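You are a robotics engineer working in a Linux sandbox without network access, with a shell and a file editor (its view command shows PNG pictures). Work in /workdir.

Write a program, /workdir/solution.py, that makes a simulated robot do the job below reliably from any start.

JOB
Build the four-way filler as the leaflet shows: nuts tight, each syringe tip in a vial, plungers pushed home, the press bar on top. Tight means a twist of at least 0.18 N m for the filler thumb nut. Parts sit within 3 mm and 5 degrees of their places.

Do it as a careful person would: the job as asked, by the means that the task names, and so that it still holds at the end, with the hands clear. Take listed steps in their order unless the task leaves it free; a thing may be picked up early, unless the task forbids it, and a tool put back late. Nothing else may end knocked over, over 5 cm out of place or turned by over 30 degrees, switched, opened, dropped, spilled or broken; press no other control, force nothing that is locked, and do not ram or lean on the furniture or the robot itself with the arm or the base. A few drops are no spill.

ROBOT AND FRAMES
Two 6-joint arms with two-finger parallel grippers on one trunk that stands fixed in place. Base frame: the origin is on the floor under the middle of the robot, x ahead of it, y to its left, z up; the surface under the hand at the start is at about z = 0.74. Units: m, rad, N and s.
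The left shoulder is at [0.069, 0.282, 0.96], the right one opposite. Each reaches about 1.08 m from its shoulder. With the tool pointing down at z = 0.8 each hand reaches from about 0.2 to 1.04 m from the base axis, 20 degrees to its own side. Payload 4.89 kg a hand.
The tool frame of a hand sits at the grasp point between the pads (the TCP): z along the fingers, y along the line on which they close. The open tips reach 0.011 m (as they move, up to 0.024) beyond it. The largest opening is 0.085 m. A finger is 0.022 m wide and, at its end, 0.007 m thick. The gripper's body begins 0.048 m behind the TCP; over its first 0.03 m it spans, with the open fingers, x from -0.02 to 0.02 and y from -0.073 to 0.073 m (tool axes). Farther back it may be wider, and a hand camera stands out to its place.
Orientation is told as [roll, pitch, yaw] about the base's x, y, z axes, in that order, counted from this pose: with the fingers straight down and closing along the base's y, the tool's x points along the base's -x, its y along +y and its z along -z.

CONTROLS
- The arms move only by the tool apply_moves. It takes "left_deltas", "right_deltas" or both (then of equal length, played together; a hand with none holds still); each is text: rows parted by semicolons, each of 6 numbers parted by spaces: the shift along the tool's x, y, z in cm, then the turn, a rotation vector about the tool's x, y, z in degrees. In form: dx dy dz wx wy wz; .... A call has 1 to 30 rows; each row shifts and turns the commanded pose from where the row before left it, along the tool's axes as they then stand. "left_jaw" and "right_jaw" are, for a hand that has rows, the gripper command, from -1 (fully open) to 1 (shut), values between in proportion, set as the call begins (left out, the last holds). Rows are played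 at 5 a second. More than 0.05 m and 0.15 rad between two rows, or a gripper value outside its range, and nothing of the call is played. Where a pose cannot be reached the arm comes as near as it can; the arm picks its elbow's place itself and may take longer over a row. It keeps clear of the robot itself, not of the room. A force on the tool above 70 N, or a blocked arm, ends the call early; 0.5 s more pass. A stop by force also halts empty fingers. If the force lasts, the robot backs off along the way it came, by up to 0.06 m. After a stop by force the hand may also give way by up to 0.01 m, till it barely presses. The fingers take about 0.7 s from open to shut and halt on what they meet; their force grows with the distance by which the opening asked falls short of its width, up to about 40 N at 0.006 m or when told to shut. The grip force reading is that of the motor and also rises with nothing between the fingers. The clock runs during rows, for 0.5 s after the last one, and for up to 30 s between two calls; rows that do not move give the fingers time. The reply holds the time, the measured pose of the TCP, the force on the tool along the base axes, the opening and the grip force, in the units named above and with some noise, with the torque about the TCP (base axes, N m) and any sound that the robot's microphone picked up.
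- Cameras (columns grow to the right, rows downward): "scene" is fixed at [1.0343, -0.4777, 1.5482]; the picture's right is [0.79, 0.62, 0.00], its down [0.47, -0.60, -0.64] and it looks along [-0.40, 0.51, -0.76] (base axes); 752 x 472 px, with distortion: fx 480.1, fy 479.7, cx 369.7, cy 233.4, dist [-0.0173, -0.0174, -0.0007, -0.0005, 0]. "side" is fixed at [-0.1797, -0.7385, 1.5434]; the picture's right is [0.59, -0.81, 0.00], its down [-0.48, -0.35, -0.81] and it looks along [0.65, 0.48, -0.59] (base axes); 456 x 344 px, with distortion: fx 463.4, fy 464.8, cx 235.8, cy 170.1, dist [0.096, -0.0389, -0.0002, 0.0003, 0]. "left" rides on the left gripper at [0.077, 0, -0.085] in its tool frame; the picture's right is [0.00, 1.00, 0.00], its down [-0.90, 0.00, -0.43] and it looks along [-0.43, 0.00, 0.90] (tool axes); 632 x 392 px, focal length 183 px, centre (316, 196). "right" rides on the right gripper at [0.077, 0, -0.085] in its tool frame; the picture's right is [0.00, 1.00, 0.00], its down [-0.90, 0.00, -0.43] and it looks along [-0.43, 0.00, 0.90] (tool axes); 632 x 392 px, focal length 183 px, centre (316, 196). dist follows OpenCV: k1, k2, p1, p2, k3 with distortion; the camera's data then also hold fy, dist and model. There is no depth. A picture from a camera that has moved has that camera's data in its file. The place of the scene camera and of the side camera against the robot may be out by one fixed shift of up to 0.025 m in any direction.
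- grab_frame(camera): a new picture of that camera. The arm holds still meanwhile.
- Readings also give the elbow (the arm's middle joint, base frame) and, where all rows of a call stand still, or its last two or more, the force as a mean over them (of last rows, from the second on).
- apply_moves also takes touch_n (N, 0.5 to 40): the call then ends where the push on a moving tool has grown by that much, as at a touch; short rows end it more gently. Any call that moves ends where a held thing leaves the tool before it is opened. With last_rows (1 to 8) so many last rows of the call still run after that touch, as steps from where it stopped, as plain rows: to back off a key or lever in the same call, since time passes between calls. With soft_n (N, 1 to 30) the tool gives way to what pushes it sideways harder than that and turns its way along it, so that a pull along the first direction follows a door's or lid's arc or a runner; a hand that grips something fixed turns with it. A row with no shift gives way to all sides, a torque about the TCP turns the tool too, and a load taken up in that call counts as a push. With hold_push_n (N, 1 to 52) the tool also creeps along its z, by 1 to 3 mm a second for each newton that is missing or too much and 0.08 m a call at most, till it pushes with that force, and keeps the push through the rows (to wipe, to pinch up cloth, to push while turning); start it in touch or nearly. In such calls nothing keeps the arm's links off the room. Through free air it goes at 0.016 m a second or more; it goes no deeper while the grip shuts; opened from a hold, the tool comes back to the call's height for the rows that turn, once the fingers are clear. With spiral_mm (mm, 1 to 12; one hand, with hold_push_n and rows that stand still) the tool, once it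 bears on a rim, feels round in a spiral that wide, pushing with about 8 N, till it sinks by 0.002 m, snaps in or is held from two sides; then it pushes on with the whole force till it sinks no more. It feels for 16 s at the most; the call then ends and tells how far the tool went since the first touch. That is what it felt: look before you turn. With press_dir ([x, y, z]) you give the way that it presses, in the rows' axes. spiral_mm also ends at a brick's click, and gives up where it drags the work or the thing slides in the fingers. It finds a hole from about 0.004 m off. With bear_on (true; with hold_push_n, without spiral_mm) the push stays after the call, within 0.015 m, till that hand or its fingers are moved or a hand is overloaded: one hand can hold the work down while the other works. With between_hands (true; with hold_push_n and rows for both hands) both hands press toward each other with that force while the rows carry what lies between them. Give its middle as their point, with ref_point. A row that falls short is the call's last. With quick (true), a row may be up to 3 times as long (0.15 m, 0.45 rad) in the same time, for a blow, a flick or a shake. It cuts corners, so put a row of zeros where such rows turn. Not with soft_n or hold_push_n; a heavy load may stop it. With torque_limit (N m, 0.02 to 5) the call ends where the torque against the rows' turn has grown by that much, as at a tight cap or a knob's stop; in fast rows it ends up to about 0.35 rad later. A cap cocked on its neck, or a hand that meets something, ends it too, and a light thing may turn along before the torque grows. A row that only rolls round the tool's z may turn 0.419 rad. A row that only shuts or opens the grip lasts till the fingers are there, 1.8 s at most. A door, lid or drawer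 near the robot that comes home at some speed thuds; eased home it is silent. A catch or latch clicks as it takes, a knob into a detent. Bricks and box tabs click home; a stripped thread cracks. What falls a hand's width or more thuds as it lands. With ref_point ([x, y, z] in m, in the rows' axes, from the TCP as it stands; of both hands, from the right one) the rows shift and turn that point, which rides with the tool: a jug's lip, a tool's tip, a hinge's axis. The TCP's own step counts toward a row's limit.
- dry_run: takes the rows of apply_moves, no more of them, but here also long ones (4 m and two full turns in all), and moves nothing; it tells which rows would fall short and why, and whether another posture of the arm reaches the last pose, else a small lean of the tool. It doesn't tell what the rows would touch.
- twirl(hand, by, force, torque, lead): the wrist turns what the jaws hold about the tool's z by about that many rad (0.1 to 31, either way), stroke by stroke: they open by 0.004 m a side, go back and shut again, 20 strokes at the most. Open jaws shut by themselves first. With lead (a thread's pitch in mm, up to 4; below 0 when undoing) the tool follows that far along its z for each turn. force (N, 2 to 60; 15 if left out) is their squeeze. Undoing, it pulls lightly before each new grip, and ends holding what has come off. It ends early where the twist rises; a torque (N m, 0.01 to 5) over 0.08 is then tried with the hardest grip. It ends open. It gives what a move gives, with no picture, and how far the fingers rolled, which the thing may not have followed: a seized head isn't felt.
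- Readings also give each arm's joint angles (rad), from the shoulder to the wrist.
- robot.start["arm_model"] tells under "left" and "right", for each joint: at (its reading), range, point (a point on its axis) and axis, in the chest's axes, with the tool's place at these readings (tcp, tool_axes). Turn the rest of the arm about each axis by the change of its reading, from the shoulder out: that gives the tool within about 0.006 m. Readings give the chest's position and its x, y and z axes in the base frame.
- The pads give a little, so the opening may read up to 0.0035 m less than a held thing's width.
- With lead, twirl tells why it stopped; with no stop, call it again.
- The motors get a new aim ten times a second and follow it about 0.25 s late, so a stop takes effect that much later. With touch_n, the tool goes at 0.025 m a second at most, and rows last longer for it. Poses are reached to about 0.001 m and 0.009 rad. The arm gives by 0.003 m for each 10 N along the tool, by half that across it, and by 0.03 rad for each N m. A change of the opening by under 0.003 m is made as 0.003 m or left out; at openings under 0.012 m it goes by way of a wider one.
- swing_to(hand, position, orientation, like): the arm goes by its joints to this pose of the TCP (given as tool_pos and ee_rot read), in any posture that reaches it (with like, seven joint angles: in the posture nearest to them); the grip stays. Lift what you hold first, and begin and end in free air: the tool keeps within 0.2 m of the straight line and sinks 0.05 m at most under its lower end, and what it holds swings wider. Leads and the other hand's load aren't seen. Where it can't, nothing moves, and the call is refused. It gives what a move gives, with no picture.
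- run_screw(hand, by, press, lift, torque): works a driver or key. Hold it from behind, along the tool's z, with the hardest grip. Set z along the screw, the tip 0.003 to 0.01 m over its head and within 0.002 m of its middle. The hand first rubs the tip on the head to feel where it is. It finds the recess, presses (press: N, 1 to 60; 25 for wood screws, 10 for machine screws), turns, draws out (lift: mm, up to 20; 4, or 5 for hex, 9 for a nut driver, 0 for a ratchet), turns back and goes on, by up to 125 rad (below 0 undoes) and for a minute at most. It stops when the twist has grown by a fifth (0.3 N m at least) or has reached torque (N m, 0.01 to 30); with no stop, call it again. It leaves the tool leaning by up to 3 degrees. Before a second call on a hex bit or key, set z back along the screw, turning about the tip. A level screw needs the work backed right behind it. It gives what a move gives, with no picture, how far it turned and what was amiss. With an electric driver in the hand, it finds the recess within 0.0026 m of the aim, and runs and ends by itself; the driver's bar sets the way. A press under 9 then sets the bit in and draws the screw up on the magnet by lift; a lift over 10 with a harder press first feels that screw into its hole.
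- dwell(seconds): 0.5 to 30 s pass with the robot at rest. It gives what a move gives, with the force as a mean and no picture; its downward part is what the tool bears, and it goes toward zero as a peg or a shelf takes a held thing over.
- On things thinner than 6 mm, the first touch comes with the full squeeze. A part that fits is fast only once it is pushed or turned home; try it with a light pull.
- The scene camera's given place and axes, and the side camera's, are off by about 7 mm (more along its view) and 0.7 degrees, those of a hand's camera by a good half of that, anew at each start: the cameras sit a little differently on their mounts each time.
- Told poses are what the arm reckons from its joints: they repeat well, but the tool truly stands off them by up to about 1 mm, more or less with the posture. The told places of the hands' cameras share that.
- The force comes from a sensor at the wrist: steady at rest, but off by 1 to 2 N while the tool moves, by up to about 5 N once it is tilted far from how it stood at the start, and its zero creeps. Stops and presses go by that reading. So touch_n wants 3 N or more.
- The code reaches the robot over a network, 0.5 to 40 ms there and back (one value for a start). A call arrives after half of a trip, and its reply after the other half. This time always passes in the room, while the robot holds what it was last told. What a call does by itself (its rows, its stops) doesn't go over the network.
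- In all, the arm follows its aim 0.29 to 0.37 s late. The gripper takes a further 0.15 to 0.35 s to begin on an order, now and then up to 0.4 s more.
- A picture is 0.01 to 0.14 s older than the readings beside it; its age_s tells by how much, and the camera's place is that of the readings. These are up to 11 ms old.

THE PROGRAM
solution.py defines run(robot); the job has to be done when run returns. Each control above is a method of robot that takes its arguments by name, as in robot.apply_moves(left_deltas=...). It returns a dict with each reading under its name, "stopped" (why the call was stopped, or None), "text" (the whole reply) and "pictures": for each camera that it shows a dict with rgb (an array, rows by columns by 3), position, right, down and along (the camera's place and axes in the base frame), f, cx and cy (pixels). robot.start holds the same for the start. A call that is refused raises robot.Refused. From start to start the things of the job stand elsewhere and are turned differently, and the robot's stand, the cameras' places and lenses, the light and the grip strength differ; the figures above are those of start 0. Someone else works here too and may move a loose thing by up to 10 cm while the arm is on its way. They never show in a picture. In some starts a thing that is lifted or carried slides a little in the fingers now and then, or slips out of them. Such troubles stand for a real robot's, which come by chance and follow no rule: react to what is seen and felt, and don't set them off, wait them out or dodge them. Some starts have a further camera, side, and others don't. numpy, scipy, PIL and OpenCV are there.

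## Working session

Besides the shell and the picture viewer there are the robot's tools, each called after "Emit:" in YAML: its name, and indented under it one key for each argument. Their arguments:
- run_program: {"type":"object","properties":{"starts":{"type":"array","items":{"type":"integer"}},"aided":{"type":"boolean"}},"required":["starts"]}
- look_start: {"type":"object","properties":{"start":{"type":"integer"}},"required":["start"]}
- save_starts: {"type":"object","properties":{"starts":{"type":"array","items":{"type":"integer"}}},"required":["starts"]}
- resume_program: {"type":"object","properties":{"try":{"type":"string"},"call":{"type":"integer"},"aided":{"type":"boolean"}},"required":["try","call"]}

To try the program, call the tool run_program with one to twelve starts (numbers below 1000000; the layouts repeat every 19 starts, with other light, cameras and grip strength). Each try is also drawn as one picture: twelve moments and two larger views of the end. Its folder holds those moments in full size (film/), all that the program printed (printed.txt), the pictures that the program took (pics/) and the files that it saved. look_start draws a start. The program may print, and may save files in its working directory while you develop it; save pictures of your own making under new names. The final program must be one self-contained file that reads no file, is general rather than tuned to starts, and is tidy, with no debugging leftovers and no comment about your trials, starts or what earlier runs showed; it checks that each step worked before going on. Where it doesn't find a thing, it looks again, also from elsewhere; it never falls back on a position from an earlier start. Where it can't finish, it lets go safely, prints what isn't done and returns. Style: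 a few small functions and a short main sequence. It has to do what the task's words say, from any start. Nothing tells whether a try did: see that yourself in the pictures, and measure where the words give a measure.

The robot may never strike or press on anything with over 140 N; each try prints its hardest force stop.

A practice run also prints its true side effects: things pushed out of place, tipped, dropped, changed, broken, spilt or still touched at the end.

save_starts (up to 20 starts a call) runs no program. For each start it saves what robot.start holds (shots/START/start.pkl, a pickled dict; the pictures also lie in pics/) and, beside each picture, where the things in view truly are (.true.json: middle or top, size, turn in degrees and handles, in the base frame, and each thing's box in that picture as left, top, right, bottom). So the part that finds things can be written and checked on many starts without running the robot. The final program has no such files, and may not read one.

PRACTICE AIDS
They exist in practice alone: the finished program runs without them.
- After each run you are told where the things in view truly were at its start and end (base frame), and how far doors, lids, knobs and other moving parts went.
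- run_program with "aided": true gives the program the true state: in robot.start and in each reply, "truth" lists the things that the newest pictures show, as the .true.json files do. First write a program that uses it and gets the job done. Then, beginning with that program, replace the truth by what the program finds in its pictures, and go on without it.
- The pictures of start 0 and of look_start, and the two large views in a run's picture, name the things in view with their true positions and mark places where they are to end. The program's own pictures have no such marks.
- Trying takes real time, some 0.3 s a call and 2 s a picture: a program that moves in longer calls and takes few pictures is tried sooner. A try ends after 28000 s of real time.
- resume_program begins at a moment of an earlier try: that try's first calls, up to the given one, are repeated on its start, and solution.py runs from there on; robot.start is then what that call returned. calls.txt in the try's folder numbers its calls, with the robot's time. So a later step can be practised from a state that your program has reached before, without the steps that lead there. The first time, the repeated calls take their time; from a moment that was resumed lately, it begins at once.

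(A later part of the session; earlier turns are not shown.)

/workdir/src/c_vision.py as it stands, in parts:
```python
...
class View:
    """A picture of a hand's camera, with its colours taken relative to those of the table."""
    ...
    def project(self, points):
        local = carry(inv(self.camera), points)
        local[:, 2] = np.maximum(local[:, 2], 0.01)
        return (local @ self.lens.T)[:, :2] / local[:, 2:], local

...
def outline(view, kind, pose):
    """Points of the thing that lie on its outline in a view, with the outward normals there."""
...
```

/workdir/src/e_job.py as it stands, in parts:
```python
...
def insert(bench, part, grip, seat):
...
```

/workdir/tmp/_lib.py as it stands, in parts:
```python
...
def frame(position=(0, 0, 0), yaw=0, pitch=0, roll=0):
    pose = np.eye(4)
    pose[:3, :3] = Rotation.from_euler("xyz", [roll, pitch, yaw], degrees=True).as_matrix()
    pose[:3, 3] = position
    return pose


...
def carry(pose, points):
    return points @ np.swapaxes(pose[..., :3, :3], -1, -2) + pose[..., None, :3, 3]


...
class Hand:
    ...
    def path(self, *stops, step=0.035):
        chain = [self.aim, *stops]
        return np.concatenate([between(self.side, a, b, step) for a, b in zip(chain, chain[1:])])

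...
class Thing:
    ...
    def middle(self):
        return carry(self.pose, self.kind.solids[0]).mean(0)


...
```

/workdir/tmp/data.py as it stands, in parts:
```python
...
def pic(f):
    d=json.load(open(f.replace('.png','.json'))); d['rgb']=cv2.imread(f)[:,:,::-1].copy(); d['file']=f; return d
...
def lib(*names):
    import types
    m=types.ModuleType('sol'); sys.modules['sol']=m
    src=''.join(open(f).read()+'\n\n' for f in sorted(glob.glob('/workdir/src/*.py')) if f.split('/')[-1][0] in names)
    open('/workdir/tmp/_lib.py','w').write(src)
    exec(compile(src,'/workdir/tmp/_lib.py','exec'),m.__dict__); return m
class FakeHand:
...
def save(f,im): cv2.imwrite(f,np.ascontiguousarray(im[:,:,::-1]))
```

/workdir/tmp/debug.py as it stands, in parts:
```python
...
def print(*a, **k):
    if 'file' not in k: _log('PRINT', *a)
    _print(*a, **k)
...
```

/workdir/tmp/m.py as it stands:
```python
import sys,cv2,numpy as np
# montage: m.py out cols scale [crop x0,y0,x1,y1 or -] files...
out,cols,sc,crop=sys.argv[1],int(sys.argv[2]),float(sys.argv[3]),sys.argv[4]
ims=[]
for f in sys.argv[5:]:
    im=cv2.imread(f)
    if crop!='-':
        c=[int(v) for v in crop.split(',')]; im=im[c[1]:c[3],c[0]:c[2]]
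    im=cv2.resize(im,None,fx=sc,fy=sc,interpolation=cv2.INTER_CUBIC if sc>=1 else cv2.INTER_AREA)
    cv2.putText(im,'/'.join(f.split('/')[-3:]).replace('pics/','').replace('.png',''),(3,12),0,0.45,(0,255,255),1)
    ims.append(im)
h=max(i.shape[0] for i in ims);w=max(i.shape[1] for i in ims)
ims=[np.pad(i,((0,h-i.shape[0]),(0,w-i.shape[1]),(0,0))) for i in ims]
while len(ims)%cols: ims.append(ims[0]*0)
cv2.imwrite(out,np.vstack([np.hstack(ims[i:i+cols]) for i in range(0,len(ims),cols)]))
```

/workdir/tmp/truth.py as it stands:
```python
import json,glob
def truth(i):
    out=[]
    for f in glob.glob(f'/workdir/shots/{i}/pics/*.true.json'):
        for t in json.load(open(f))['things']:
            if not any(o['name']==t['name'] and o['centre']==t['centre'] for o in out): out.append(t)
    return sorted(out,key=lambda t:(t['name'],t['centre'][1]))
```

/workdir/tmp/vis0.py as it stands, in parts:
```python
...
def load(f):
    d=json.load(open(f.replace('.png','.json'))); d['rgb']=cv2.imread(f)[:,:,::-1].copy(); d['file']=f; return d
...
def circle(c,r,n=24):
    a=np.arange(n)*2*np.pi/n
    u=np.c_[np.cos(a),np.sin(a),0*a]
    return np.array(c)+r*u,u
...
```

```bash
cd /workdir; cat runs/024_start7/log.txt | cut -c1-190
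```

```text
  39    70   fit find_leaflet leaflet v17 sup 0.64 pl 0.61 moved[ 1.3 -2.2 -0. ] 
  39    70   fit survey base v17 sup 0.84 pl 0.37 moved[ 5.9 -2.7 -0. ] err[ 1.4 -1.4 -0. ] tilt 0.0/0 yaw 0.4 [ 0.1  2.4  2.9 -4.4 -5.4 -5.9] [ -0.2   1.6   1.6 -10.2  -5.8  -2.1]
  39    70   found plate 1.81[,676.,-361.7,760.3]L0 err[ 1.  -0.7  0.3] tilt 0.5/0 yaw -0.1
  39    70   found plate 1.81[,676.,-361.7,760.3]L0 err[ 1.  -0.7  0.3] tilt 0.5/0 yaw -0.1
  39    70   found bar 2.02[,589.2,-359.8,765.3]L2 err[ 1.2 -0.8  0.3] tilt 1.6/0 yaw -0.4
  39    70   found bar 2.02[,589.2,-359.8,765.3]L2 err[ 1.2 -0.8  0.3] tilt 1.6/0 yaw -0.4
  39    70   found upright 1.53[,810.7,-375.9,813.5]L0 1.52[,806.2,-312.,,813.5]L0 
  39    70   found upright 1.53[,810.7,-375.9,813.5]L0 1.52[,806.2,-312.,,813.5]L0 
  39    70   found plunger 1.24[681.5,202.4,789.5]L0 1.24[684.5,346.5,789.5]L0 1.13[683.7,299.3,789.5]L0 1.11[682.6,250.7,789.5]L0 
  39    70   found plunger 1.24[681.5,202.4,789.5]L0 1.24[684.5,346.5,789.5]L0 1.13[683.7,299.3,789.5]L0 1.11[682.6,250.7,789.5]L0 
  39    70   found barrel 1.52[757.9,336.,793.,]L0 1.34[769.2,288.9,793.,]L0 1.30[792.2,196.,793.,]L0 1.26[780.3,242.5,793.,]L0 
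  39    70   found barrel 1.52[757.9,336.,793.,]L0 1.34[769.2,288.9,793.,]L0 1.30[792.2,196.,793.,]L0 1.26[780.3,242.5,793.,]L0 
  39    70   found nut 1.46[,850.8,-230.1,754.3]L11 1.43[,496.6,-179.,,754.5]L18 
  39    70   found nut 1.46[,850.8,-230.1,754.3]L11 1.43[,496.6,-179.,,754.5]L18 
  39    70   found vial 1.44[896.3,355.9,767.,]L0 1.41[776.2,136.8,767.,]L0 1.25[618.7,81.3,767.,]L0 1.22[605.6,13.4,767.,]L0 
  39    70   found vial 1.44[896.3,355.9,767.,]L0 1.41[776.2,136.8,767.,]L0 1.25[618.7,81.3,767.,]L0 1.22[605.6,13.4,767.,]L0 
  51   114   fit calibrate base v22 sup 0.88 pl 0.24 moved[-1.6  1.  -0. ] err[-0.2 -0.5 -0. ] tilt 0.0/0 yaw 0.4 [ 0.3  1.5  2.4 -2.7 -3.9 -7. ]
  64   156   fit calibrate base v27 sup 0.94 pl 0.24 moved[0.7 0.3 0. ] err[ 0.4 -0.2 -0. ] tilt 0.0/0 yaw 0.3 [  0.7   0.2   1.3 -10.9  -6.4  -1.6]
  64   156 mount ======== vial -60
  64   156 plan left w18 tilt 0/0 seated True short 0 from[605.6  13.4 740. ] lean 0 to[ 768.9 -121.   746. ]
  67   170   fit pick vial v28 sup 0.63 pl 0.54 moved[-2.2  1.7 -0. ] err[ 0.4 -0.9  0. ] tilt 0.0/0
  70   176 pick gap 17.5 off[ 0.4 -0.8 -0.7]
  72   181   fit track_base base v29 sup 0.94 pl 0.24 moved[-1.  -0.2  0. ] err[-0.5 -0.4 -0. ] tilt 0.0/0 yaw 0.5
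  72   181   fit see_load vial v29 sup 0.63 pl 0.77 moved[-0.3  0.5 -0.5] err[-0.2 -0.1  0. ] tilt 2.0/0
  96   223   peck 4.1! 4.0! 3.8! 4.0! 3.7! 3.9! 3.5! 4.1! 3.7! 4.1! 3.9! 0.2
  96   223   in at [1.  0.6] tool axes [-1.2  0.2]
  97   224 release 11.5! F[-0.7, 0.2, 0.4] M[-0.05, -0.13, 0.03]
 100   228   fit check vial v30 sup 0.70 pl 0.00 moved[-0.2 -0.8 -2. ] err[ 0.1 -1.  -2. ] tilt 1.9/0
 100   228 mount ======== vial -20
 100   228 plan left w18 tilt 0/0 seated True short 0 from[776.2 136.8 740. ] lean 0 to[765.  -81.3 746. ]
 103   236   fit pick vial v31 sup 0.75 pl 0.89 moved[-2.1  0.9 -0. ] err[-0.9 -0.3 -0. ] tilt 0.0/0
 106   243 pick gap 18.5 off[-0.4 -0.2  0.8]
 109   253   fit track_base base v32 sup 0.87 pl 0.37 moved[ 0.2 -0.2 -0. ] err[-0.3 -0.5 -0. ] tilt 0.0/0 yaw 0.4
 109   253   fit see_load vial v32 sup 0.81 pl 0.33 moved[-0.  -0.4 -0.2] err[-0.5  0.  -0.3] tilt 1.5/0
 111   259   peck -0.5!
 111   259   in at [0. 0.] tool axes [0. 0.]
 112   260 release 11.0! F[-1.4, 0.1, 0.1] M[-0.02, -0.23, 0.02]
 115   263   fit check vial v33 sup 0.58 pl 0.00 moved[-0.5 -0.1  0.4] err[-0.2 -0.5  0.4] tilt 1.3/0
 115   263 mount ======== vial 20
 115   263 plan left w18 tilt 0/0 seated True short 0 from[618.7  81.3 740. ] lean 0 to[762.1 -41.6 746. ]
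 117   270   fit pick vial v34 sup 0.61 pl 0.64 moved[-0.   1.8 -0. ] err[1.7 0.1 0. ] tilt 0.0/0
 120   276 pick gap 18.5 off[-0.1  0.4 -0.2]
 122   282   fit track_base base v35 sup 0.78 pl 0.34 moved[ 0.4  0.1 -0. ] err[ 0.1 -0.5 -0. ] tilt 0.0/0 yaw 0.5
 122   282   fit see_load vial v35 sup 0.61 pl 0.50 moved[ 0.8 -1.2 -0.8] err[-0.2 -0.2 -0.3] tilt 1.7/0
 126   290   peck 3.9! 0.2
 126   290   in at [-0.3  0.6] tool axes [-0.7  0.1]
 127   291 release 10.9! F[-0.4, -0.3, 0.9] M[0.04, -0.07, 0.03]
 130   294   fit check vial v36 sup 0.69 pl 0.00 moved[-0.2  0.2  0.9] err[-0.6 -0.4  0.9] tilt 1.2/0
 130   294 mount ======== vial 60
 130   294 plan left w18 tilt 0/0 seated True short 0 from[896.3 355.9 740. ] lean 0 to[759.4  -1.6 746. ]
 133   304   fit pick vial v37 sup 0.77 pl 0.86 moved[-1.3  1.2 -0. ] err[-0.   0.1  0. ] tilt 0.0/0
 136   311 pick gap 18.5 off[ 0.   0.1 -0.1]
 139   320   fit track_base base v38 sup 0.65 pl 0.49 moved[0.  0.2 0. ] err[ 0.1 -0.2 -0. ] tilt 0.0/0 yaw 0.4
 139   320   fit see_load vial v38 sup 0.92 pl 0.69 moved[0.1 0.5 0.2] err[-0.1 -0.5  0.2] tilt 2.1/0
 143   328   peck 4.6! -0.1
 143   328   in at [-0.3  0.6] tool axes [-0.7  0.1]
 144   330 release 0.7 F[-0.3, -0.9, 0.4] M[0.05, -0.04, 0.03]
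 147   334   fit check vial v39 sup 0.57 pl 0.00 moved[-0.5  0.3  2.1] err[-0.8  0.8  2.1] tilt 1.3/0
 147   334 mount ======== upright -105
 147   334 plan right w12 tilt 0/0 seated True short 0 from[ 806.2 -312.   746. ] lean 0 to[ 772.1 -165.9  746. ]
 151   352   fit pick upright v40 sup 0.98 pl 0.85 moved[-1.8  0.7 -0. ] err[-0.6 -0.3  0.5] tilt 0.0/0 yaw -0.1
 154   359 pick gap 11.9 off[-1.2 -1.6 -0.2]
 156   362   fit track_base base v41 sup 0.61 pl 0.60 moved[ 0.4 -0.1 -0. ] err[ 0.4 -0.4 -0. ] tilt 0.0/0 yaw 0.3
 156   362   fit see_load upright v41 sup 0.55 pl 0.59 moved[ 0.4  1.2 -0.3] err[ 0.1 -0.8  0.2] tilt 0.3/0 yaw 0.3
 162   373   peck 4.3! 3.0! -0.3
 162   373   in at [-0.2 -0.4] tool axes [ 0.3 -0.4]
 163   376 release -0.1 F[0.7, -0.3, -0.3] M[0.05, 0.11, 0.01]
 166   379   fit check upright v42 sup 0.99 pl 0.97 moved[ 0.5 -0.1 -0. ] err[ 1.6 -0.1  0.5] tilt 1.9/0 yaw 0.2
 166   379 mount ======== upright 105
 166   379 plan right w12 tilt 0/0 seated True short 0 from[ 810.7 -375.9  746. ] lean 0 to[756.5  43.3 746. ]
 168   383   fit pick upright v43 sup 1.00 pl 0.87 moved[-1.8  1.  -0. ] err[-0.1  0.   0.5] tilt 0.0/0 yaw -0.2
 171   390 pick gap 11.9 off[ 0.1  0.  -0.4]
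 173   396   fit track_base base v44 sup 0.50 pl 0.55 moved[ 0.8  1.  -0. ] err[ 1.3  0.6 -0. ] tilt 0.0/0 yaw 0.3
 173   396   fit see_load upright v44 sup 0.77 pl 0.64 moved[-0.  -0.1 -0.1] err[-0.4 -0.3 -0.2] tilt 0.1/0 yaw -0.7
 195   433   peck 4.7! 4.4! 4.4! 4.3! 4.4! 3.1! 4.3! 4.5! 3.8! 4.5! 0.5
 195   433   in at [-0.8 -0.4] tool axes [ 0.8 -0.4]
 196   435 release 0.3 F[0.6, -2.0, 0.1] M[0.0, 0.12, -0.01]
 199   439   fit check upright v45 sup 0.99 pl 1.01 moved[ 0.1 -0.4 -0.1] err[ 1.2 -0.1  0.4] tilt 1.5/0 yaw 0.1
 199   439 mount ======== plate 0
 206   460   fit examine plate v48 sup 0.69 pl 0.67 moved[-1.4  0.8  0. ] err[-0.4  0.1  0.3] tilt 1.8/0 yaw -0.2
 206   460   found plate 1.37[,674.6,-360.9,760.3]L2 0.71[,698.6,-426.,,760.,]L0 err[-0.4  0.1  0.3] tilt 1.8/0 yaw -0.2
 206   460 plan right w44 tilt 2/0 seated True short 0 from[ 674.8 -360.9  756.3] lean 2 to[765.3 -60.4 881. ]
 208   463   fit pick plate v49 sup 0.70 pl 0.69 moved[0.2 0.3 0. ] err[-0.2  0.4  0.3] tilt 1.8/0 yaw -0.2
 211   469 pick gap 43.9 off[ 0.3 -0.3  0.2]
 213   474   fit track_base base v50 sup 0.08 pl 0.06 moved[-1.8 -1.5 -0. ] err[-0.5 -0.9 -0. ] tilt 0.0/0 yaw 0.7
 213   474   fit see_load plate v50 sup 0.73 pl 0.55 moved[-0.1 -2.   0.9] err[ 0.7 -1.9  1.4] tilt 0.4/2 yaw 0.2
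 215   478   peck -1.0
 215   478   in at [0. 0.] tool axes [0. 0.]
 216   481 release 1.7 F[1.0, -0.8, 3.9] M[0.05, 0.0, -0.05]
 219   485   fit check plate v51 sup 0.70 pl 0.65 moved[ 0.5 -0.2  2.4] err[ 0.1 -2.   2.4] tilt 0.7/0 yaw -0.5
 219   485 mount ======== nut -105
 227   506   fit examine nut v53 sup 0.79 pl 0.53 moved[-1.1  0.7  0.2] err[-0.   0.5  2.7] tilt 15.5/0
 227   506   found nut 1.32[,849.7,-229.4,754.5]L15 err[0.1 0.5 2.6] tilt 14.9/0
 227   506 plan right w26 tilt 15/0 seated True short 0 from[ 848.  -226.8  742.9] lean 15 to[ 772.1 -166.5  895. ]
 229   512   fit pick nut v55 sup 0.82 pl 0.30 moved[ 1.3 -2.4 -0. ] err[ 1.4 -1.9  2.6] tilt 14.9/0
 232   518 pick gap 25.1 off[-0.5  0.3  0.2]
 234   525   fit track_base base v56 sup 0.41 pl 0.42 moved[ 1.3  0.3 -0. ] err[ 0.8 -0.6 -0. ] tilt 0.0/0 yaw 0.4
 234   525   fit see_load nut v56 sup 0.41 pl 0.12 moved[-1.3  0.2 -1.4] err[-2.2  1.2  1.6] tilt 1.0/15
 238   532   peck 4.4! 0.9
 238   532   in at [-0.7  1.1] tool axes [0.8 1. ]
 239   534 release 3.9! F[0.3, -1.0, 1.1] M[0.13, 0.09, 0.01]
 242   602   * twirl  fingers rolled: 17.977
 243   666   * twirl  fingers rolled: 15.708
 244   703   * twirl the twist at the wrist rose to the torque asked for fingers rolled: 3.944
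 246   705   fit check nut v57 sup 0.86 pl 0.47 moved[-0.3  0.5 -1.4] err[ 0.6  0.2 -1.4] tilt 0.8/0
 246   705 mount ======== nut 105
 253   726   fit examine nut v60 sup 0.77 pl 0.53 moved[-1.7  1.  -2.8] err[ 0.3  0.4 -0.3] tilt 7.4/0
 253   726   found nut 1.34[,495.3,-177.8,752.,]L1 err[0.4 0.2 0. ] tilt 0.8/0
 253   726 plan left w26 tilt 1/0 seated True short 0 from[ 495.5 -177.8  740. ] lean 1 to[756.7  43.1 895. ]
 257   744   fit pick nut v61 sup 0.74 pl 0.65 moved[-0.1 -0.4 -0. ] err[ 0.3 -0.2  0. ] tilt 0.8/0
 260   750 pick gap 25.7 off[1.4 0.7 1.3]
 262   755   fit track_base base v62 sup 0.45 pl 0.47 moved[-0.7  0.3 -0. ] err[ 0.1 -0.3 -0. ] tilt 0.0/0 yaw 0.4
 262   755   fit see_load nut v62 sup 0.20 pl -0.04 moved[-0.9  0.2 -1.2] err[-1.1  1.  -1.3] tilt 0.9/1
 264   758   peck 0.8
 264   758   in at [0. 0.] tool axes [ 0. -0.]
 265   760 release 0.6 F[-0.7, -1.1, 0.3] M[0.15, -0.07, 0.03]
 268   830   * twirl  fingers rolled: 18.5
 269   893   * twirl  fingers rolled: 15.708
 270   929   * twirl the twist at the wrist rose to the torque asked for fingers rolled: 3.491
 272   931   fit check nut v63 sup 0.75 pl 0.35 moved[-0.   0.2 -1.8] err[ 0.  -0.5 -1.8] tilt 0.7/0
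 272   931 mount ======== barrel -60
 272   931 plan left w29 tilt 15/15 seated True short 10 from[792.2 196.  746. ] lean 0 to[ 768.7 -121.1  805. ]
 274   936   fit pick barrel v64 sup 0.52 pl 0.65 moved[-1.7  0.5 -0. ] err[-0.5 -0.5  0. ] tilt 0.0/0 yaw 0.0
 277   940 pick gap 28.7 off[ 0.3 -0.3  0.1]
 279   945   fit track_base base v65 sup 0.48 pl 0.34 moved[-0.8  0.2 -0. ] err[-0.7 -0.2 -0. ] tilt 0.0/0 yaw 0.4
 279   945   fit see_load barrel v65 sup 0.30 pl 0.38 moved[0.  0.3 0.4] err[-0.8  0.4  0.5] tilt 0.7/0 yaw 0.2
 281   950   peck -0.9
 281   950   in at [0. 0.] tool axes [0. 0.]
 282   955 release 0.4 F[-1.0, -0.5, 2.7] M[0.12, -0.12, 0.03]
 285   958   fit check barrel v66 sup 0.28 pl 0.10 moved[-0.8 -0.3 -0.1] err[-1.  -0.1 -0.1] tilt 2.8/0 yaw -0.9
 285   958 mount ======== barrel -20
 285   958 plan left w21 tilt 0/0 seated True short 8 from[780.3 242.5 746. ] lean 0 to[764.8 -81.1 805. ]
 287   963   fit pick barrel v67 sup 0.61 pl 0.67 moved[-1.2  0.8 -0. ] err[0.1 0.3 0. ] tilt 0.0/0 yaw -0.0
 290   968 pick gap 20.8 off[-0.8  0.2 -0.7]
 292   973   fit track_base base v68 sup 0.44 pl 0.43 moved[ 0.6 -0.6  0. ] err[-0.1 -0.8 -0. ] tilt 0.0/0 yaw 0.7
 292   973   fit see_load barrel v68 sup 0.37 pl 0.41 moved[-0.2  0.   0.2] err[-0.8  0.2  0.6] tilt 0.7/0 yaw 0.7
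 294   978   peck -0.6
 294   978   in at [0. 0.] tool axes [0. 0.]
 295   982 release 0.9 F[-0.9, -0.6, 3.2] M[0.08, -0.02, 0.02]
 298   986   fit check barrel v69 sup 0.45 pl 0.27 moved[-0.3 -0.3  5.4] err[-0.9 -1.   5.4] tilt 2.0/0 yaw 1.3
 298   986 mount ======== barrel 20
 298   986 plan left w21 tilt 0/0 seated True short 8 from[769.2 288.9 746. ] lean 0 to[762.2 -41.8 805. ]
 300   991   fit pick barrel v70 sup 0.60 pl 0.67 moved[-1.3  1.1 -0. ] err[-0.1 -0.   0. ] tilt 0.0/0 yaw -0.1
 303   996 pick gap 20.8 off[-0.4 -0.4 -0.6]
 305  1001   fit track_base base v71 sup 0.42 pl 0.40 moved[-0.3  0.4 -0. ] err[-0.4 -0.3 -0. ] tilt 0.0/0 yaw 0.8
 305  1001   fit see_load barrel v71 sup 0.43 pl 0.42 moved[-0.4 -0.   0.2] err[-1.1 -0.2 -0.2] tilt 1.6/1 yaw 0.7
 307  1006   peck -0.2
 307  1006   in at [0. 0.] tool axes [ 0. -0.]
 308  1010 release 1.0 F[-0.6, -0.6, 3.3] M[0.08, -0.05, 0.03]
 311  1014   fit check barrel v72 sup 0.47 pl 0.24 moved[-1.2 -2.1  5.8] err[-1.4 -1.3  5.8] tilt 3.1/0 yaw 0.6
 311  1014 mount ======== barrel 60
 311  1014 plan left w29 tilt 0/0 seated True short 7 from[757.9 336.  746. ] lean 0 to[758.5  -1.6 805. ]
 313  1019   fit pick barrel v73 sup 0.62 pl 0.65 moved[-1.4  0.8  0. ] err[ 0.5 -0.2  0. ] tilt 0.0/0 yaw -0.4
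 316  1024 pick gap 28.7 off[-0.2  0.3  0.8]
 318  1029   fit track_base base v74 sup 0.41 pl 0.31 moved[0.7 0.1 0. ] err[ 0.3 -0.3 -0. ] tilt 0.0/0 yaw 0.4
 318  1029   fit see_load barrel v74 sup 0.38 pl 0.16 moved[ 0.1 -0.6  0.4] err[-0.1 -0.6  0.5] tilt 1.0/0 yaw -0.2
 320  1034   peck -0.1
 320  1034   in at [0. 0.] tool axes [0. 0.]
 321  1038 release -0.1 F[-0.7, 0.4, 2.7] M[-0.05, -0.09, 0.03]
 324  1042   fit check barrel v75 sup 0.24 pl 0.05 moved[-0.6  0.5 -1.6] err[ 0.1  0.9 -1.6] tilt 1.2/0 yaw -0.3
 324  1042 mount ======== plunger -60
 324  1042 plan right w18 tilt 0/0 seated True short 4 from[681.5 202.4 746. ] lean 0 to[ 768.9 -121.1  815.5]
 329  1062   fit pick plunger v76 sup 0.65 pl 0.66 moved[-1.1  1.3  0. ] err[  -2.6 -143.3   -0.2] tilt 0.0/0
 332  1067 pick gap 16.8 off[ 0.1 -0.1 -0.6]
 334  1073   fit track_base base v77 sup 0.34 pl 0.34 moved[ 1.2  0.6 -0. ] err[ 1.5  0.3 -0. ] tilt 0.0/0 yaw 0.1
 334  1073   fit see_load plunger v77 sup 0.85 pl 0.59 moved[ 0.3 -0.4 -0.6] err[  86.2 -468.2  156.4] tilt 0.7/0
 340  1084   peck 2.2! 2.1! -0.4
 340  1084   in at [-0.6 -1. ] tool axes [0.2 1.2]
 341  1089 release -0.1 F[0.5, -1.0, 1.5] M[0.15, 0.08, 0.01]
 347  1100   * apply_moves  heard: snap
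 349  1102 press 5.0!
 351  1104   fit check plunger v78 sup 0.25 pl 0.16 moved[-0.4 -0.2  1.6] err[  86.4 -467.7   70.8] tilt 0.5/0
 351  1104 mount ======== plunger -20
 351  1104 plan right w18 tilt 15/15 seated True short 6 from[682.6 250.7 746. ] lean 0 to[767.  -80.6 815.5]
 354  1115   fit pick plunger v79 sup 0.73 pl 0.53 moved[-0.9  1.1 -0. ] err[ -1.3 -95.2  -0.2] tilt 0.0/0
 357  1120 pick gap 17.2 off[ 0.  -0.7 -0.9]
 360  1130   fit track_base base v80 sup 0.48 pl 0.26 moved[-2.3 -3.6  0. ] err[-0.8 -3.3 -0. ] tilt 0.0/0 yaw 0.5
 360  1130   fit see_load plunger v80 sup 0.79 pl 0.44 moved[ 0.4 -0.8 -0.4] err[  85.3 -427.9  155.6] tilt 0.5/0
 392  1186   peck 3.1! 3.1! 3.9! 2.6! 3.9! 4.1! 2.9! 2.7! 3.9! 3.7! 3.8! 2.3! 3.2! 3.1! 3.7! 0.6
 392  1186   in at [1.2 2.1] tool axes [-1.  -2.2]
 393  1190 release -0.1 F[0.4, -0.5, 2.3] M[0.1, 0.12, 0.0]
 399  1201   * apply_moves  heard: snap
 401  1203 press 4.7!
 403  1205   fit check plunger v81 sup 0.00 pl 0.00 moved[0. 0. 0.] err[  81.8 -431.2   69.2] tilt 0.0/0
 403  1205 mount ======== plunger 20
 403  1205 plan left w18 tilt 0/0 seated True short 4 from[683.7 299.3 746. ] lean 0 to[761.7 -44.3 815.5]
 407  1222   fit pick plunger v82 sup 0.83 pl 0.58 moved[-1.3  0.  -0. ] err[ -0.6 -47.6  -0.2] tilt 0.0/0
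 410  1228 pick gap 17.2 off[-0.5 -0.1  0.8]
 413  1236   fit track_base base v83 sup 0.28 pl 0.23 moved[0.2 3.  0. ] err[-0.6 -0.3 -0. ] tilt 0.0/0 yaw 0.3
 413  1236   fit see_load plunger v83 sup 0.75 pl 0.64 moved[-0.5  0.6 -0.2] err[  78.4 -390.7  156.7] tilt 1.7/0
 417  1244   peck 2.2! 0.6
 417  1244   in at [-0.6  1. ] tool axes [1.2 0.1]
 418  1249 release -0.1 F[0.5, -0.9, 0.6] M[0.14, 0.09, 0.02]
 424  1260   * apply_moves  heard: snap
 426  1262 press 4.5!
 428  1264   fit check plunger v84 sup 0.27 pl 0.21 moved[ 0.5 -0.1 -0. ] err[  79.5 -388.4   69.2] tilt 0.8/0
 428  1264 mount ======== plunger 60
 428  1264 plan left w18 tilt 0/0 seated True short 4 from[684.5 346.5 746. ] lean 0 to[758.9  -1.4 815.5]
 430  1270   fit pick plunger v85 sup 0.76 pl 0.70 moved[-1.5  0.9  0. ] err[ 0.1  0.4 -0.2] tilt 0.0/0
 433  1275 pick gap 17.2 off[ 0.2 -0.3  0.2]
 435  1280   fit track_base base v86 sup 0.36 pl 0.31 moved[ 0.  -0.2  0. ] err[-0.5 -0.5 -0. ] tilt 0.0/0 yaw 0.3
 435  1280   fit see_load plunger v86 sup 0.62 pl 0.71 moved[-0.  -0.1 -0.2] err[-0.9 -0.2 -0.4] tilt 0.4/1
 437  1284   peck 0.2
 437  1284   in at [0. 0.] tool axes [0. 0.]
 438  1290 release 0.0 F[-1.0, -0.4, 0.5] M[0.05, -0.12, 0.02]
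 444  1300   * apply_moves  heard: snap
 446  1302 press 4.5!
 448  1304   fit check plunger v87 sup 0.17 pl 0.12 moved[-0.  -0.3  2.4] err[-0.   0.   2.6] tilt 0.5/0
 448  1304 mount ======== bar 0
 457  1333   fit examine bar v90 sup 0.78 pl 1.00 moved[-1.7  0.2 -0.5] err[-0.4 -0.6 -0.2] tilt 6.6/0 yaw -0.5
 457  1333   found bar 1.78[,587.6,-359.6,764.8]L7 err[-0.4 -0.6 -0.2] tilt 6.6/0 yaw -0.5
 457  1333 plan right w30 tilt 7/0 seated True short 0 from[ 586.6 -359.7  755.9] lean 7 to[763.5 -61.5 900. ]
 459  1341   fit pick bar v91 sup 0.95 pl 1.05 moved[-0.  0.  0.] err[-0.4 -0.6 -0.2] tilt 6.6/0 yaw -0.5
 462  1346 pick gap 31.4 off[ 0.3 -0.   0.2]
 464  1351   fit track_base base v92 sup 0.35 pl 0.15 moved[ 0.9  0.9 -0. ] err[ 0.3  0.3 -0. ] tilt 0.0/0 yaw 0.3
 464  1351   fit see_load bar v92 sup 0.94 pl 0.76 moved[-0.7  0.1 -0.5] err[-0.2  0.5 -0.2] tilt 0.3/6 yaw -0.5
 484  1386   peck 4.7! 3.3! 3.0! 3.3! 3.5! 2.7! 3.4! 3.4! 3.2! 0.1
 484  1386   in at [-1.   0.6] tool axes [-0.7  1. ]
 485  1387 release 0.5 F[0.5, -0.7, 0.8] M[0.12, 0.08, 0.02]
 488  1391   fit check bar v93 sup 1.00 pl 0.98 moved[-0.5 -0.  -0.9] err[-0.1  0.3 -0.9] tilt 0.1/0 yaw -0.5
 491  1401 END 1572s real
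```

```bash
cd /workdir; grep -A14 '== plate' runs/024_start18/log.txt | cut -c1-220; grep -A14 '== plate' runs/024_start3/log.txt | cut -c1-300
```

```text
 149   339 mount ======== plate 0
 156   360   fit examine plate v48 sup 0.72 pl 0.68 moved[0.9 0.3 0.1] err[-0.6 -0.3  0.4] tilt 2.0/0 yaw -0.0
 156   360   found plate 1.40[,608.4,-361.3,760.4]L2 0.71[,632.6,-426.4,760.1]L0 err[-0.6 -0.3  0.4] tilt 2.0/0 yaw -0.0
 156   360 plan right w44 tilt 2/0 seated True short 0 from[ 608.6 -361.3  756.4] lean 2 to[702.5 -72.2 881. ]
 158   364   fit pick plate v49 sup 0.69 pl 0.73 moved[0.4 0.3 0. ] err[-0.2 -0.   0.4] tilt 2.0/0 yaw -0.0
 161   369 pick gap 44.0 off[ 0.   0.2 -0.2]
 164   379   fit track_base base v50 sup 0.19 pl 0.04 moved[-3.4 -0.2 -0. ] err[-2.9 -0.4 -0. ] tilt 0.0/0 yaw 0.6
 164   379   fit see_load plate v50 sup 0.75 pl 0.60 moved[-0.1  1.7  2.2] err[0.4 1.9 2.3] tilt 0.3/2 yaw -0.3
 216   451   peck 6.6! 6.5! 6.6! 6.2! 6.6! 6.6! 6.5! 6.6! 7.2! 6.5! 6.4! 6.8! 6.6! 6.5! 6.5! 6.7! 6.6! 6.4! 6.5! 6.4! 6.7! 6.5! 6.8! 6.6! 6.5! -0.2
 216   451   in at [1.6 1.4] tool axes [1.5 1.5]
 217   454 release 2.9! F[-0.2, 0.1, -0.1] M[0.02, 0.0, -0.01]
 220   457   fit check plate v51 sup 0.25 pl 0.23 moved[ 3.6 -0.8  3.4] err[ -3.2  -0.2 -20.6] tilt 2.0/2 yaw -0.5
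 220   457 mount ======== nut -105
 228   484   fit examine nut v53 sup 0.91 pl 0.63 moved[0.9 0.4 1.1] err[-0.6  0.2  2.6] tilt 17.0/0
 228   484   found nut 1.54[722.3,115.4,754.4]L17 err[-0.6  0.2  2.6] tilt 17.0/0
 231   490 mount ======== plate 0
 238   511   fit examine plate v48 sup 0.71 pl 0.68 moved[-1.   1.4 -1. ] err[-1.   0.6  0.5] tilt 1.7/0 yaw -0.1
 238   511   found plate 1.40[,593.,-421.4,760.5]L2 0.71[,581.3,-489.7,760.2]L0 err[-1.   0.6  0.5] tilt 1.7/0 yaw -0.1
 238   511 plan right w44 tilt 2/0 seated True short 0 from[ 593.1 -421.4  756.5] lean 2 to[ 658.7 -118.   881. ]
 240   515   fit pick plate v49 sup 0.66 pl 0.71 moved[0.5 0.3 0. ] err[-0.4  0.9  0.5] tilt 1.7/0 yaw -0.2
 243   520 pick gap 44.1 off[-0.4  0.1 -0.1]
 245   525   fit track_base base v50 sup 0.06 pl 0.06 moved[-1.  -0.4 -0. ] err[-0.3 -0.3  0. ] tilt 0.0/0 yaw 1.9
 245   525   fit see_load plate v50 sup 0.73 pl 0.44 moved[-0.2 -1.8  1.1] err[-0.5 -0.8  1.9] tilt 0.6/1 yaw -0.2
 319   629   peck 6.4! 6.4! 6.4! 6.2! 6.7! 6.0! 6.2! 6.4! 6.2! 7.0! 6.2! 6.1! 6.1! 6.1! 6.2! 6.5! 6.3! 4.7! 6.3! 6.2! 6.2! 6.3! 6.3! 6.5! 6.3! 6.3! 6.3! 6.3! 5.2! 6.5! 6.2! 6.3! 5.9! 6.1! 6.2! 5.1! 4.5!
 319   629 PRINT the plate did not go into its seat
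 319   629 PRINT Not done: the plate did not go into its seat
 322   638 END 531s real
```

```bash
cd /workdir; sed -n '212,226p' runs/024_start18/calls.txt | cut -c1-260; ls runs/024_start18/pics | grep png | sed -n '53,60p' | tr '\n' ' '; F=$(ls runs/024_start18/pics/*.png | grep -v '/000_' | sed -n '50,53p'); python3 tmp/m.py tmp/a.png 2 1.3 - $F
```

```text
212 444.7 s apply_moves
213 445.8 s apply_moves
214 447.5 s apply_moves
215 448.5 s apply_moves
216 450.9 s apply_moves
217 453.6 s apply_moves
218 455.0 s apply_moves
219 456.9 s apply_moves
220 457.0 s grab_frame
221 463.8 s apply_moves
222 467.4 s apply_moves
223 474.2 s apply_moves
224 474.2 s grab_frame
225 479.6 s apply_moves
226 479.6 s grab_frame
187_right.png 189_right.png 196_right.png 256_right.png 260_left.png 263_left.png 265_left.png 271_right.png 
```

View /workdir/tmp/a.png

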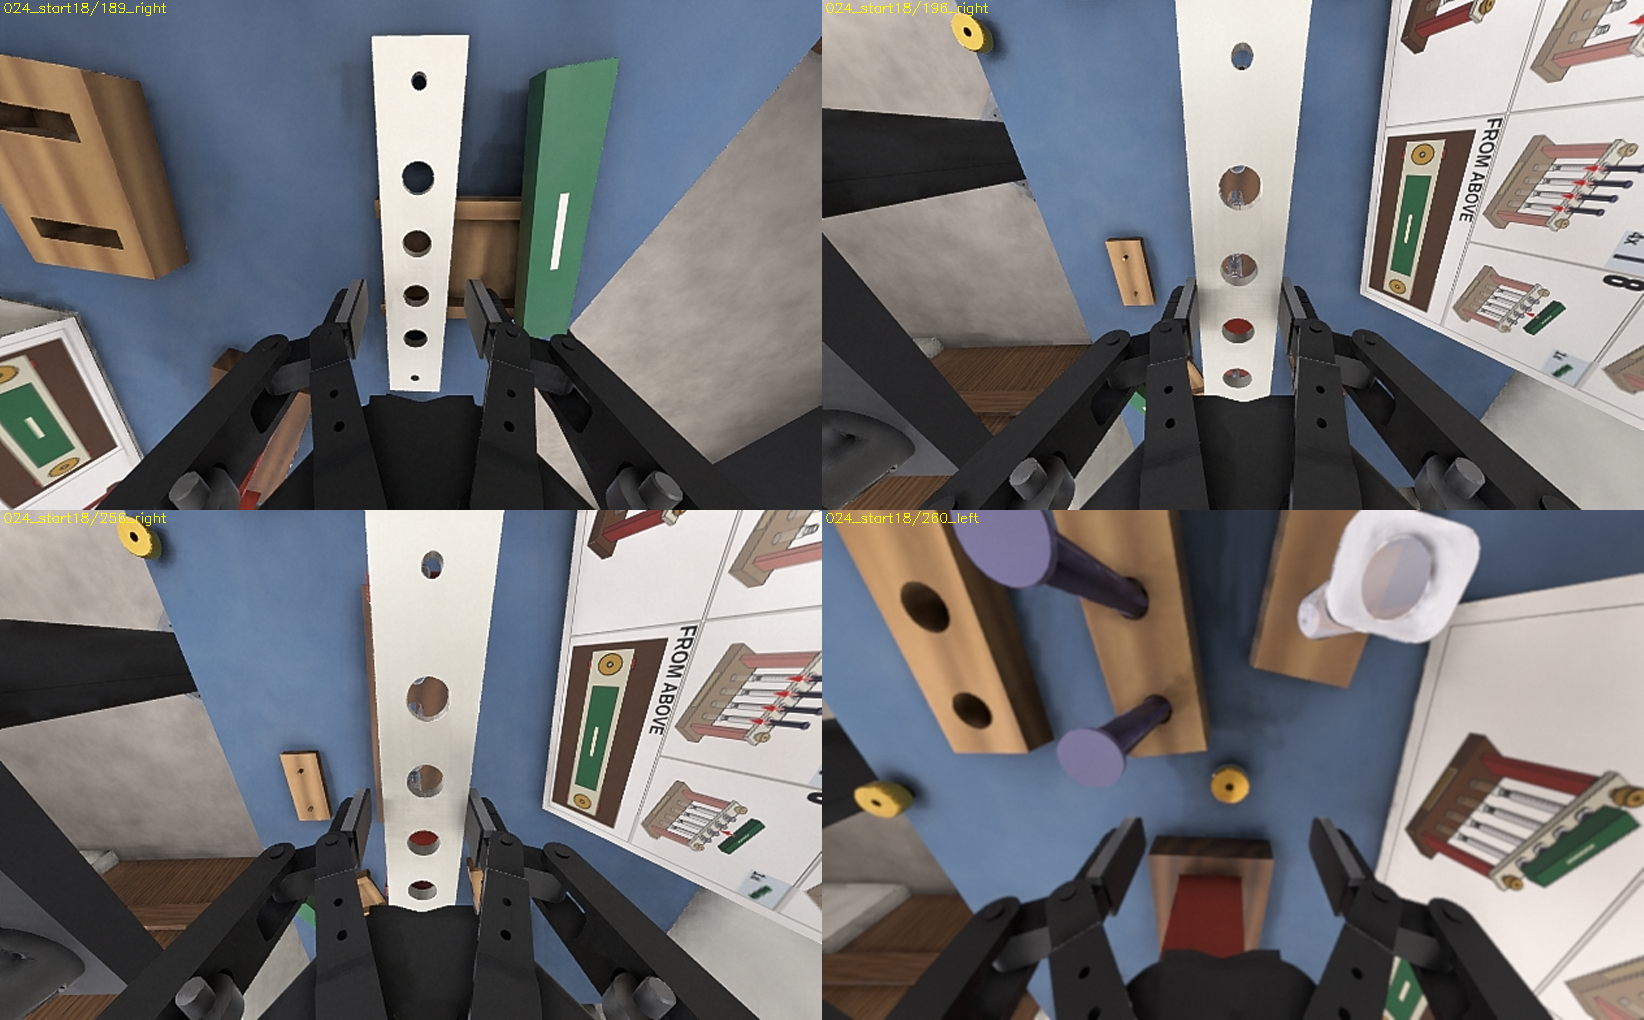

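```bash
cd /workdir; python3 - <<'E'
import pickle,numpy as np
np.set_printoptions(suppress=True,precision=4)
V,F=pickle.load(open('runs/024_start18/dbg.pkl','rb'))
for i in (49,50,51,52):
    v=V[i]; print(i,v['hand'],v['call'],v['gap'],v['pose'][:3,3],[(t['name'][-5:],t['centre'],t['tilt'],t['yaw']) for t in v['truth'] if 'plate' in t['name'] or 'upright' in t['name']])
E
ls runs/024_start18/film; F=$(ls runs/024_start18/pics/*.png | grep -v '/000_' | sed -n '51,52p'); python3 tmp/m.py tmp/a.png 2 4 216,170,416,330 $F
```

```text
49 right 158 0.0564 [ 0.6081 -0.3621  0.8081] [('right', [0.697, -0.177, 0.824], 0, -92.0), ('right', [0.707, 0.033, 0.824], 0, -93.0), ('plate', [0.609, -0.361, 0.76], 0, -70.0)]
50 right 164 0.044 [ 0.7024 -0.0717  0.9317] [('right', [0.697, -0.177, 0.824], 0, -92.0), ('right', [0.707, 0.033, 0.824], 0, -93.0), ('plate', [0.702, -0.072, 0.918], 2, 88.0)]
51 right 220 0.052 [ 0.7014 -0.0727  0.9212] [('right', [0.697, -0.177, 0.824], 0, -93.0), ('right', [0.707, 0.033, 0.824], 0, -93.0), ('plate', [0.706, -0.073, 0.909], 2, 88.0)]
52 left 224 0.0853 [0.7213 0.1155 0.8103] [('right', [0.697, -0.177, 0.824], 0, -93.0), ('right', [0.707, 0.033, 0.824], 0, -93.0), ('plate', [0.399, -0.545, 1.067], 1, -180.0)]
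00_0s.png
01_41s.png
02_67s.png
03_133s.png
04_179s.png
05_258s.png
06_329s.png
07_455s.png
08_610s.png
09_954s.png
10_1119s.png
11_1274s.png
```

View /workdir/tmp/a.png

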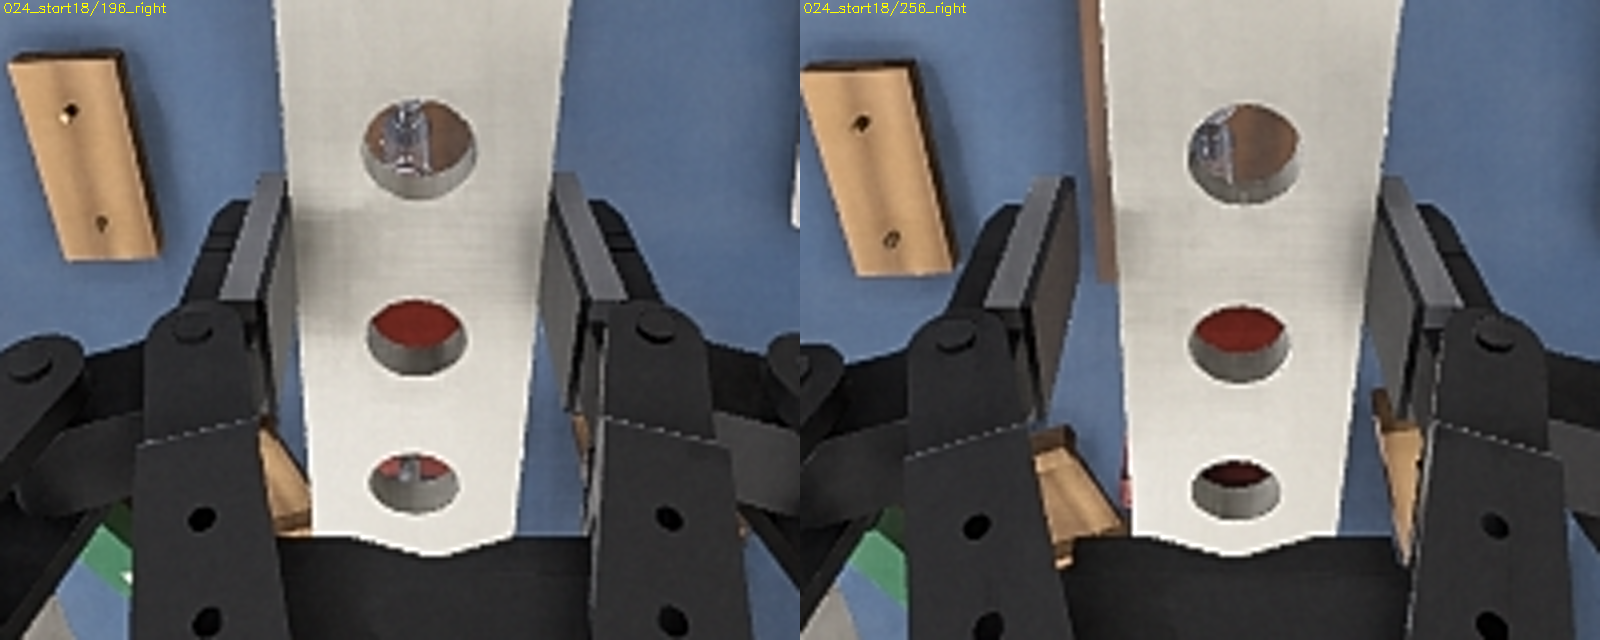

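```bash
cd /workdir; cat >> tmp/data.py <<'E'
import pickle
class Run:
    def __init__(s,m,d):
        s.m=m; s.d=d; s.V,s.F=pickle.load(open(d+'/dbg.pkl','rb'))
        s.files=sorted((f for f in glob.glob(d+'/pics/*.png') if '/000_' not in f),key=lambda f:int(f.split('/')[-1].split('_')[0]))
        s.K={k.name:k for k in (m.LEAFLET,m.BASE,*m.PARTS)}
    def view(s,i,eye=None):
        r=s.V[i]; h=FakeHand(r['hand']); h.pose=r['pose']; h.gap=r['gap']; h.table_colour=r['colour']
        h.eye=[v for v in s.V if v['hand']==r['hand']][-1]['eye'] if eye is None else eye
        d=pic(s.files[i]); v=s.m.View(d,h); v.rgb=d['rgb']; v.truth=r['truth']; v.no=i; v.tool=r['pose']; return v
    def true(s,kind,pose,i):
        pts=kind.points; c0=(pts.min(0)+pts.max(0))/2; c=s.m.carry(pose,c0[None])[0]
        T=[t for t in s.V[i]['truth'] or [] if t['name'].split()[-1]==kind.name]
        if not T: return None,None
        t=min(T,key=lambda t:np.linalg.norm(c-t['centre'])); return c-t['centre'],t
def crop(m,v,kind,poses,size=60,sc=5,img=None):
    c=v.project(m.Thing(kind,poses[0]).middle[None])[0][0]; x0,y0=np.round(c-size/2).astype(int)
    src=v.rgb if img is None else img
    im=cv2.warpAffine(src,np.float32([[sc,0,-x0*sc+(sc-1)/2],[0,sc,-y0*sc+(sc-1)/2]]),(int(size*sc),int(size*sc)),flags=cv2.INTER_CUBIC)
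    for p,col in zip(poses,((255,0,255),(0,255,0),(0,255,255))):
        for u in m.outline(v,kind,p)[2]: cv2.circle(im,tuple(int(x) for x in np.round((u-(x0,y0)+.5)*sc-.5)),1,col,-1)
    return im
def grid(ims,cols):
    ims=list(ims)
    while len(ims)%cols: ims.append(ims[0]*0)
    return np.vstack([np.hstack(ims[i:i+cols]) for i in range(0,len(ims),cols)])
E
cat > tmp/t6.py <<'E'
import sys; sys.path.insert(0,'tmp')
from data import *
m=lib('a','b','c','d'); ims=[]
for d in ('024_start7','024_start18'):
    R=Run(m,'runs/'+d)
    for f in R.F:
        if f['kind']=='nut' and f['who'] in('examine','pick','see_load'):
            for i in f['views'][:2 if f['who']=='examine' else 1]:
                v=R.view(i); e,t=R.true(m.NUT,f['pose'],i)
                P=m.frame((*t['centre'][:2],t['centre'][2]-.008))
                ims.append(crop(m,v,m.NUT,[P],size=75,sc=4))
save('tmp/a.png',grid(ims[:16],4))
E
python3 tmp/t6.py
```

```text
(no output)
```

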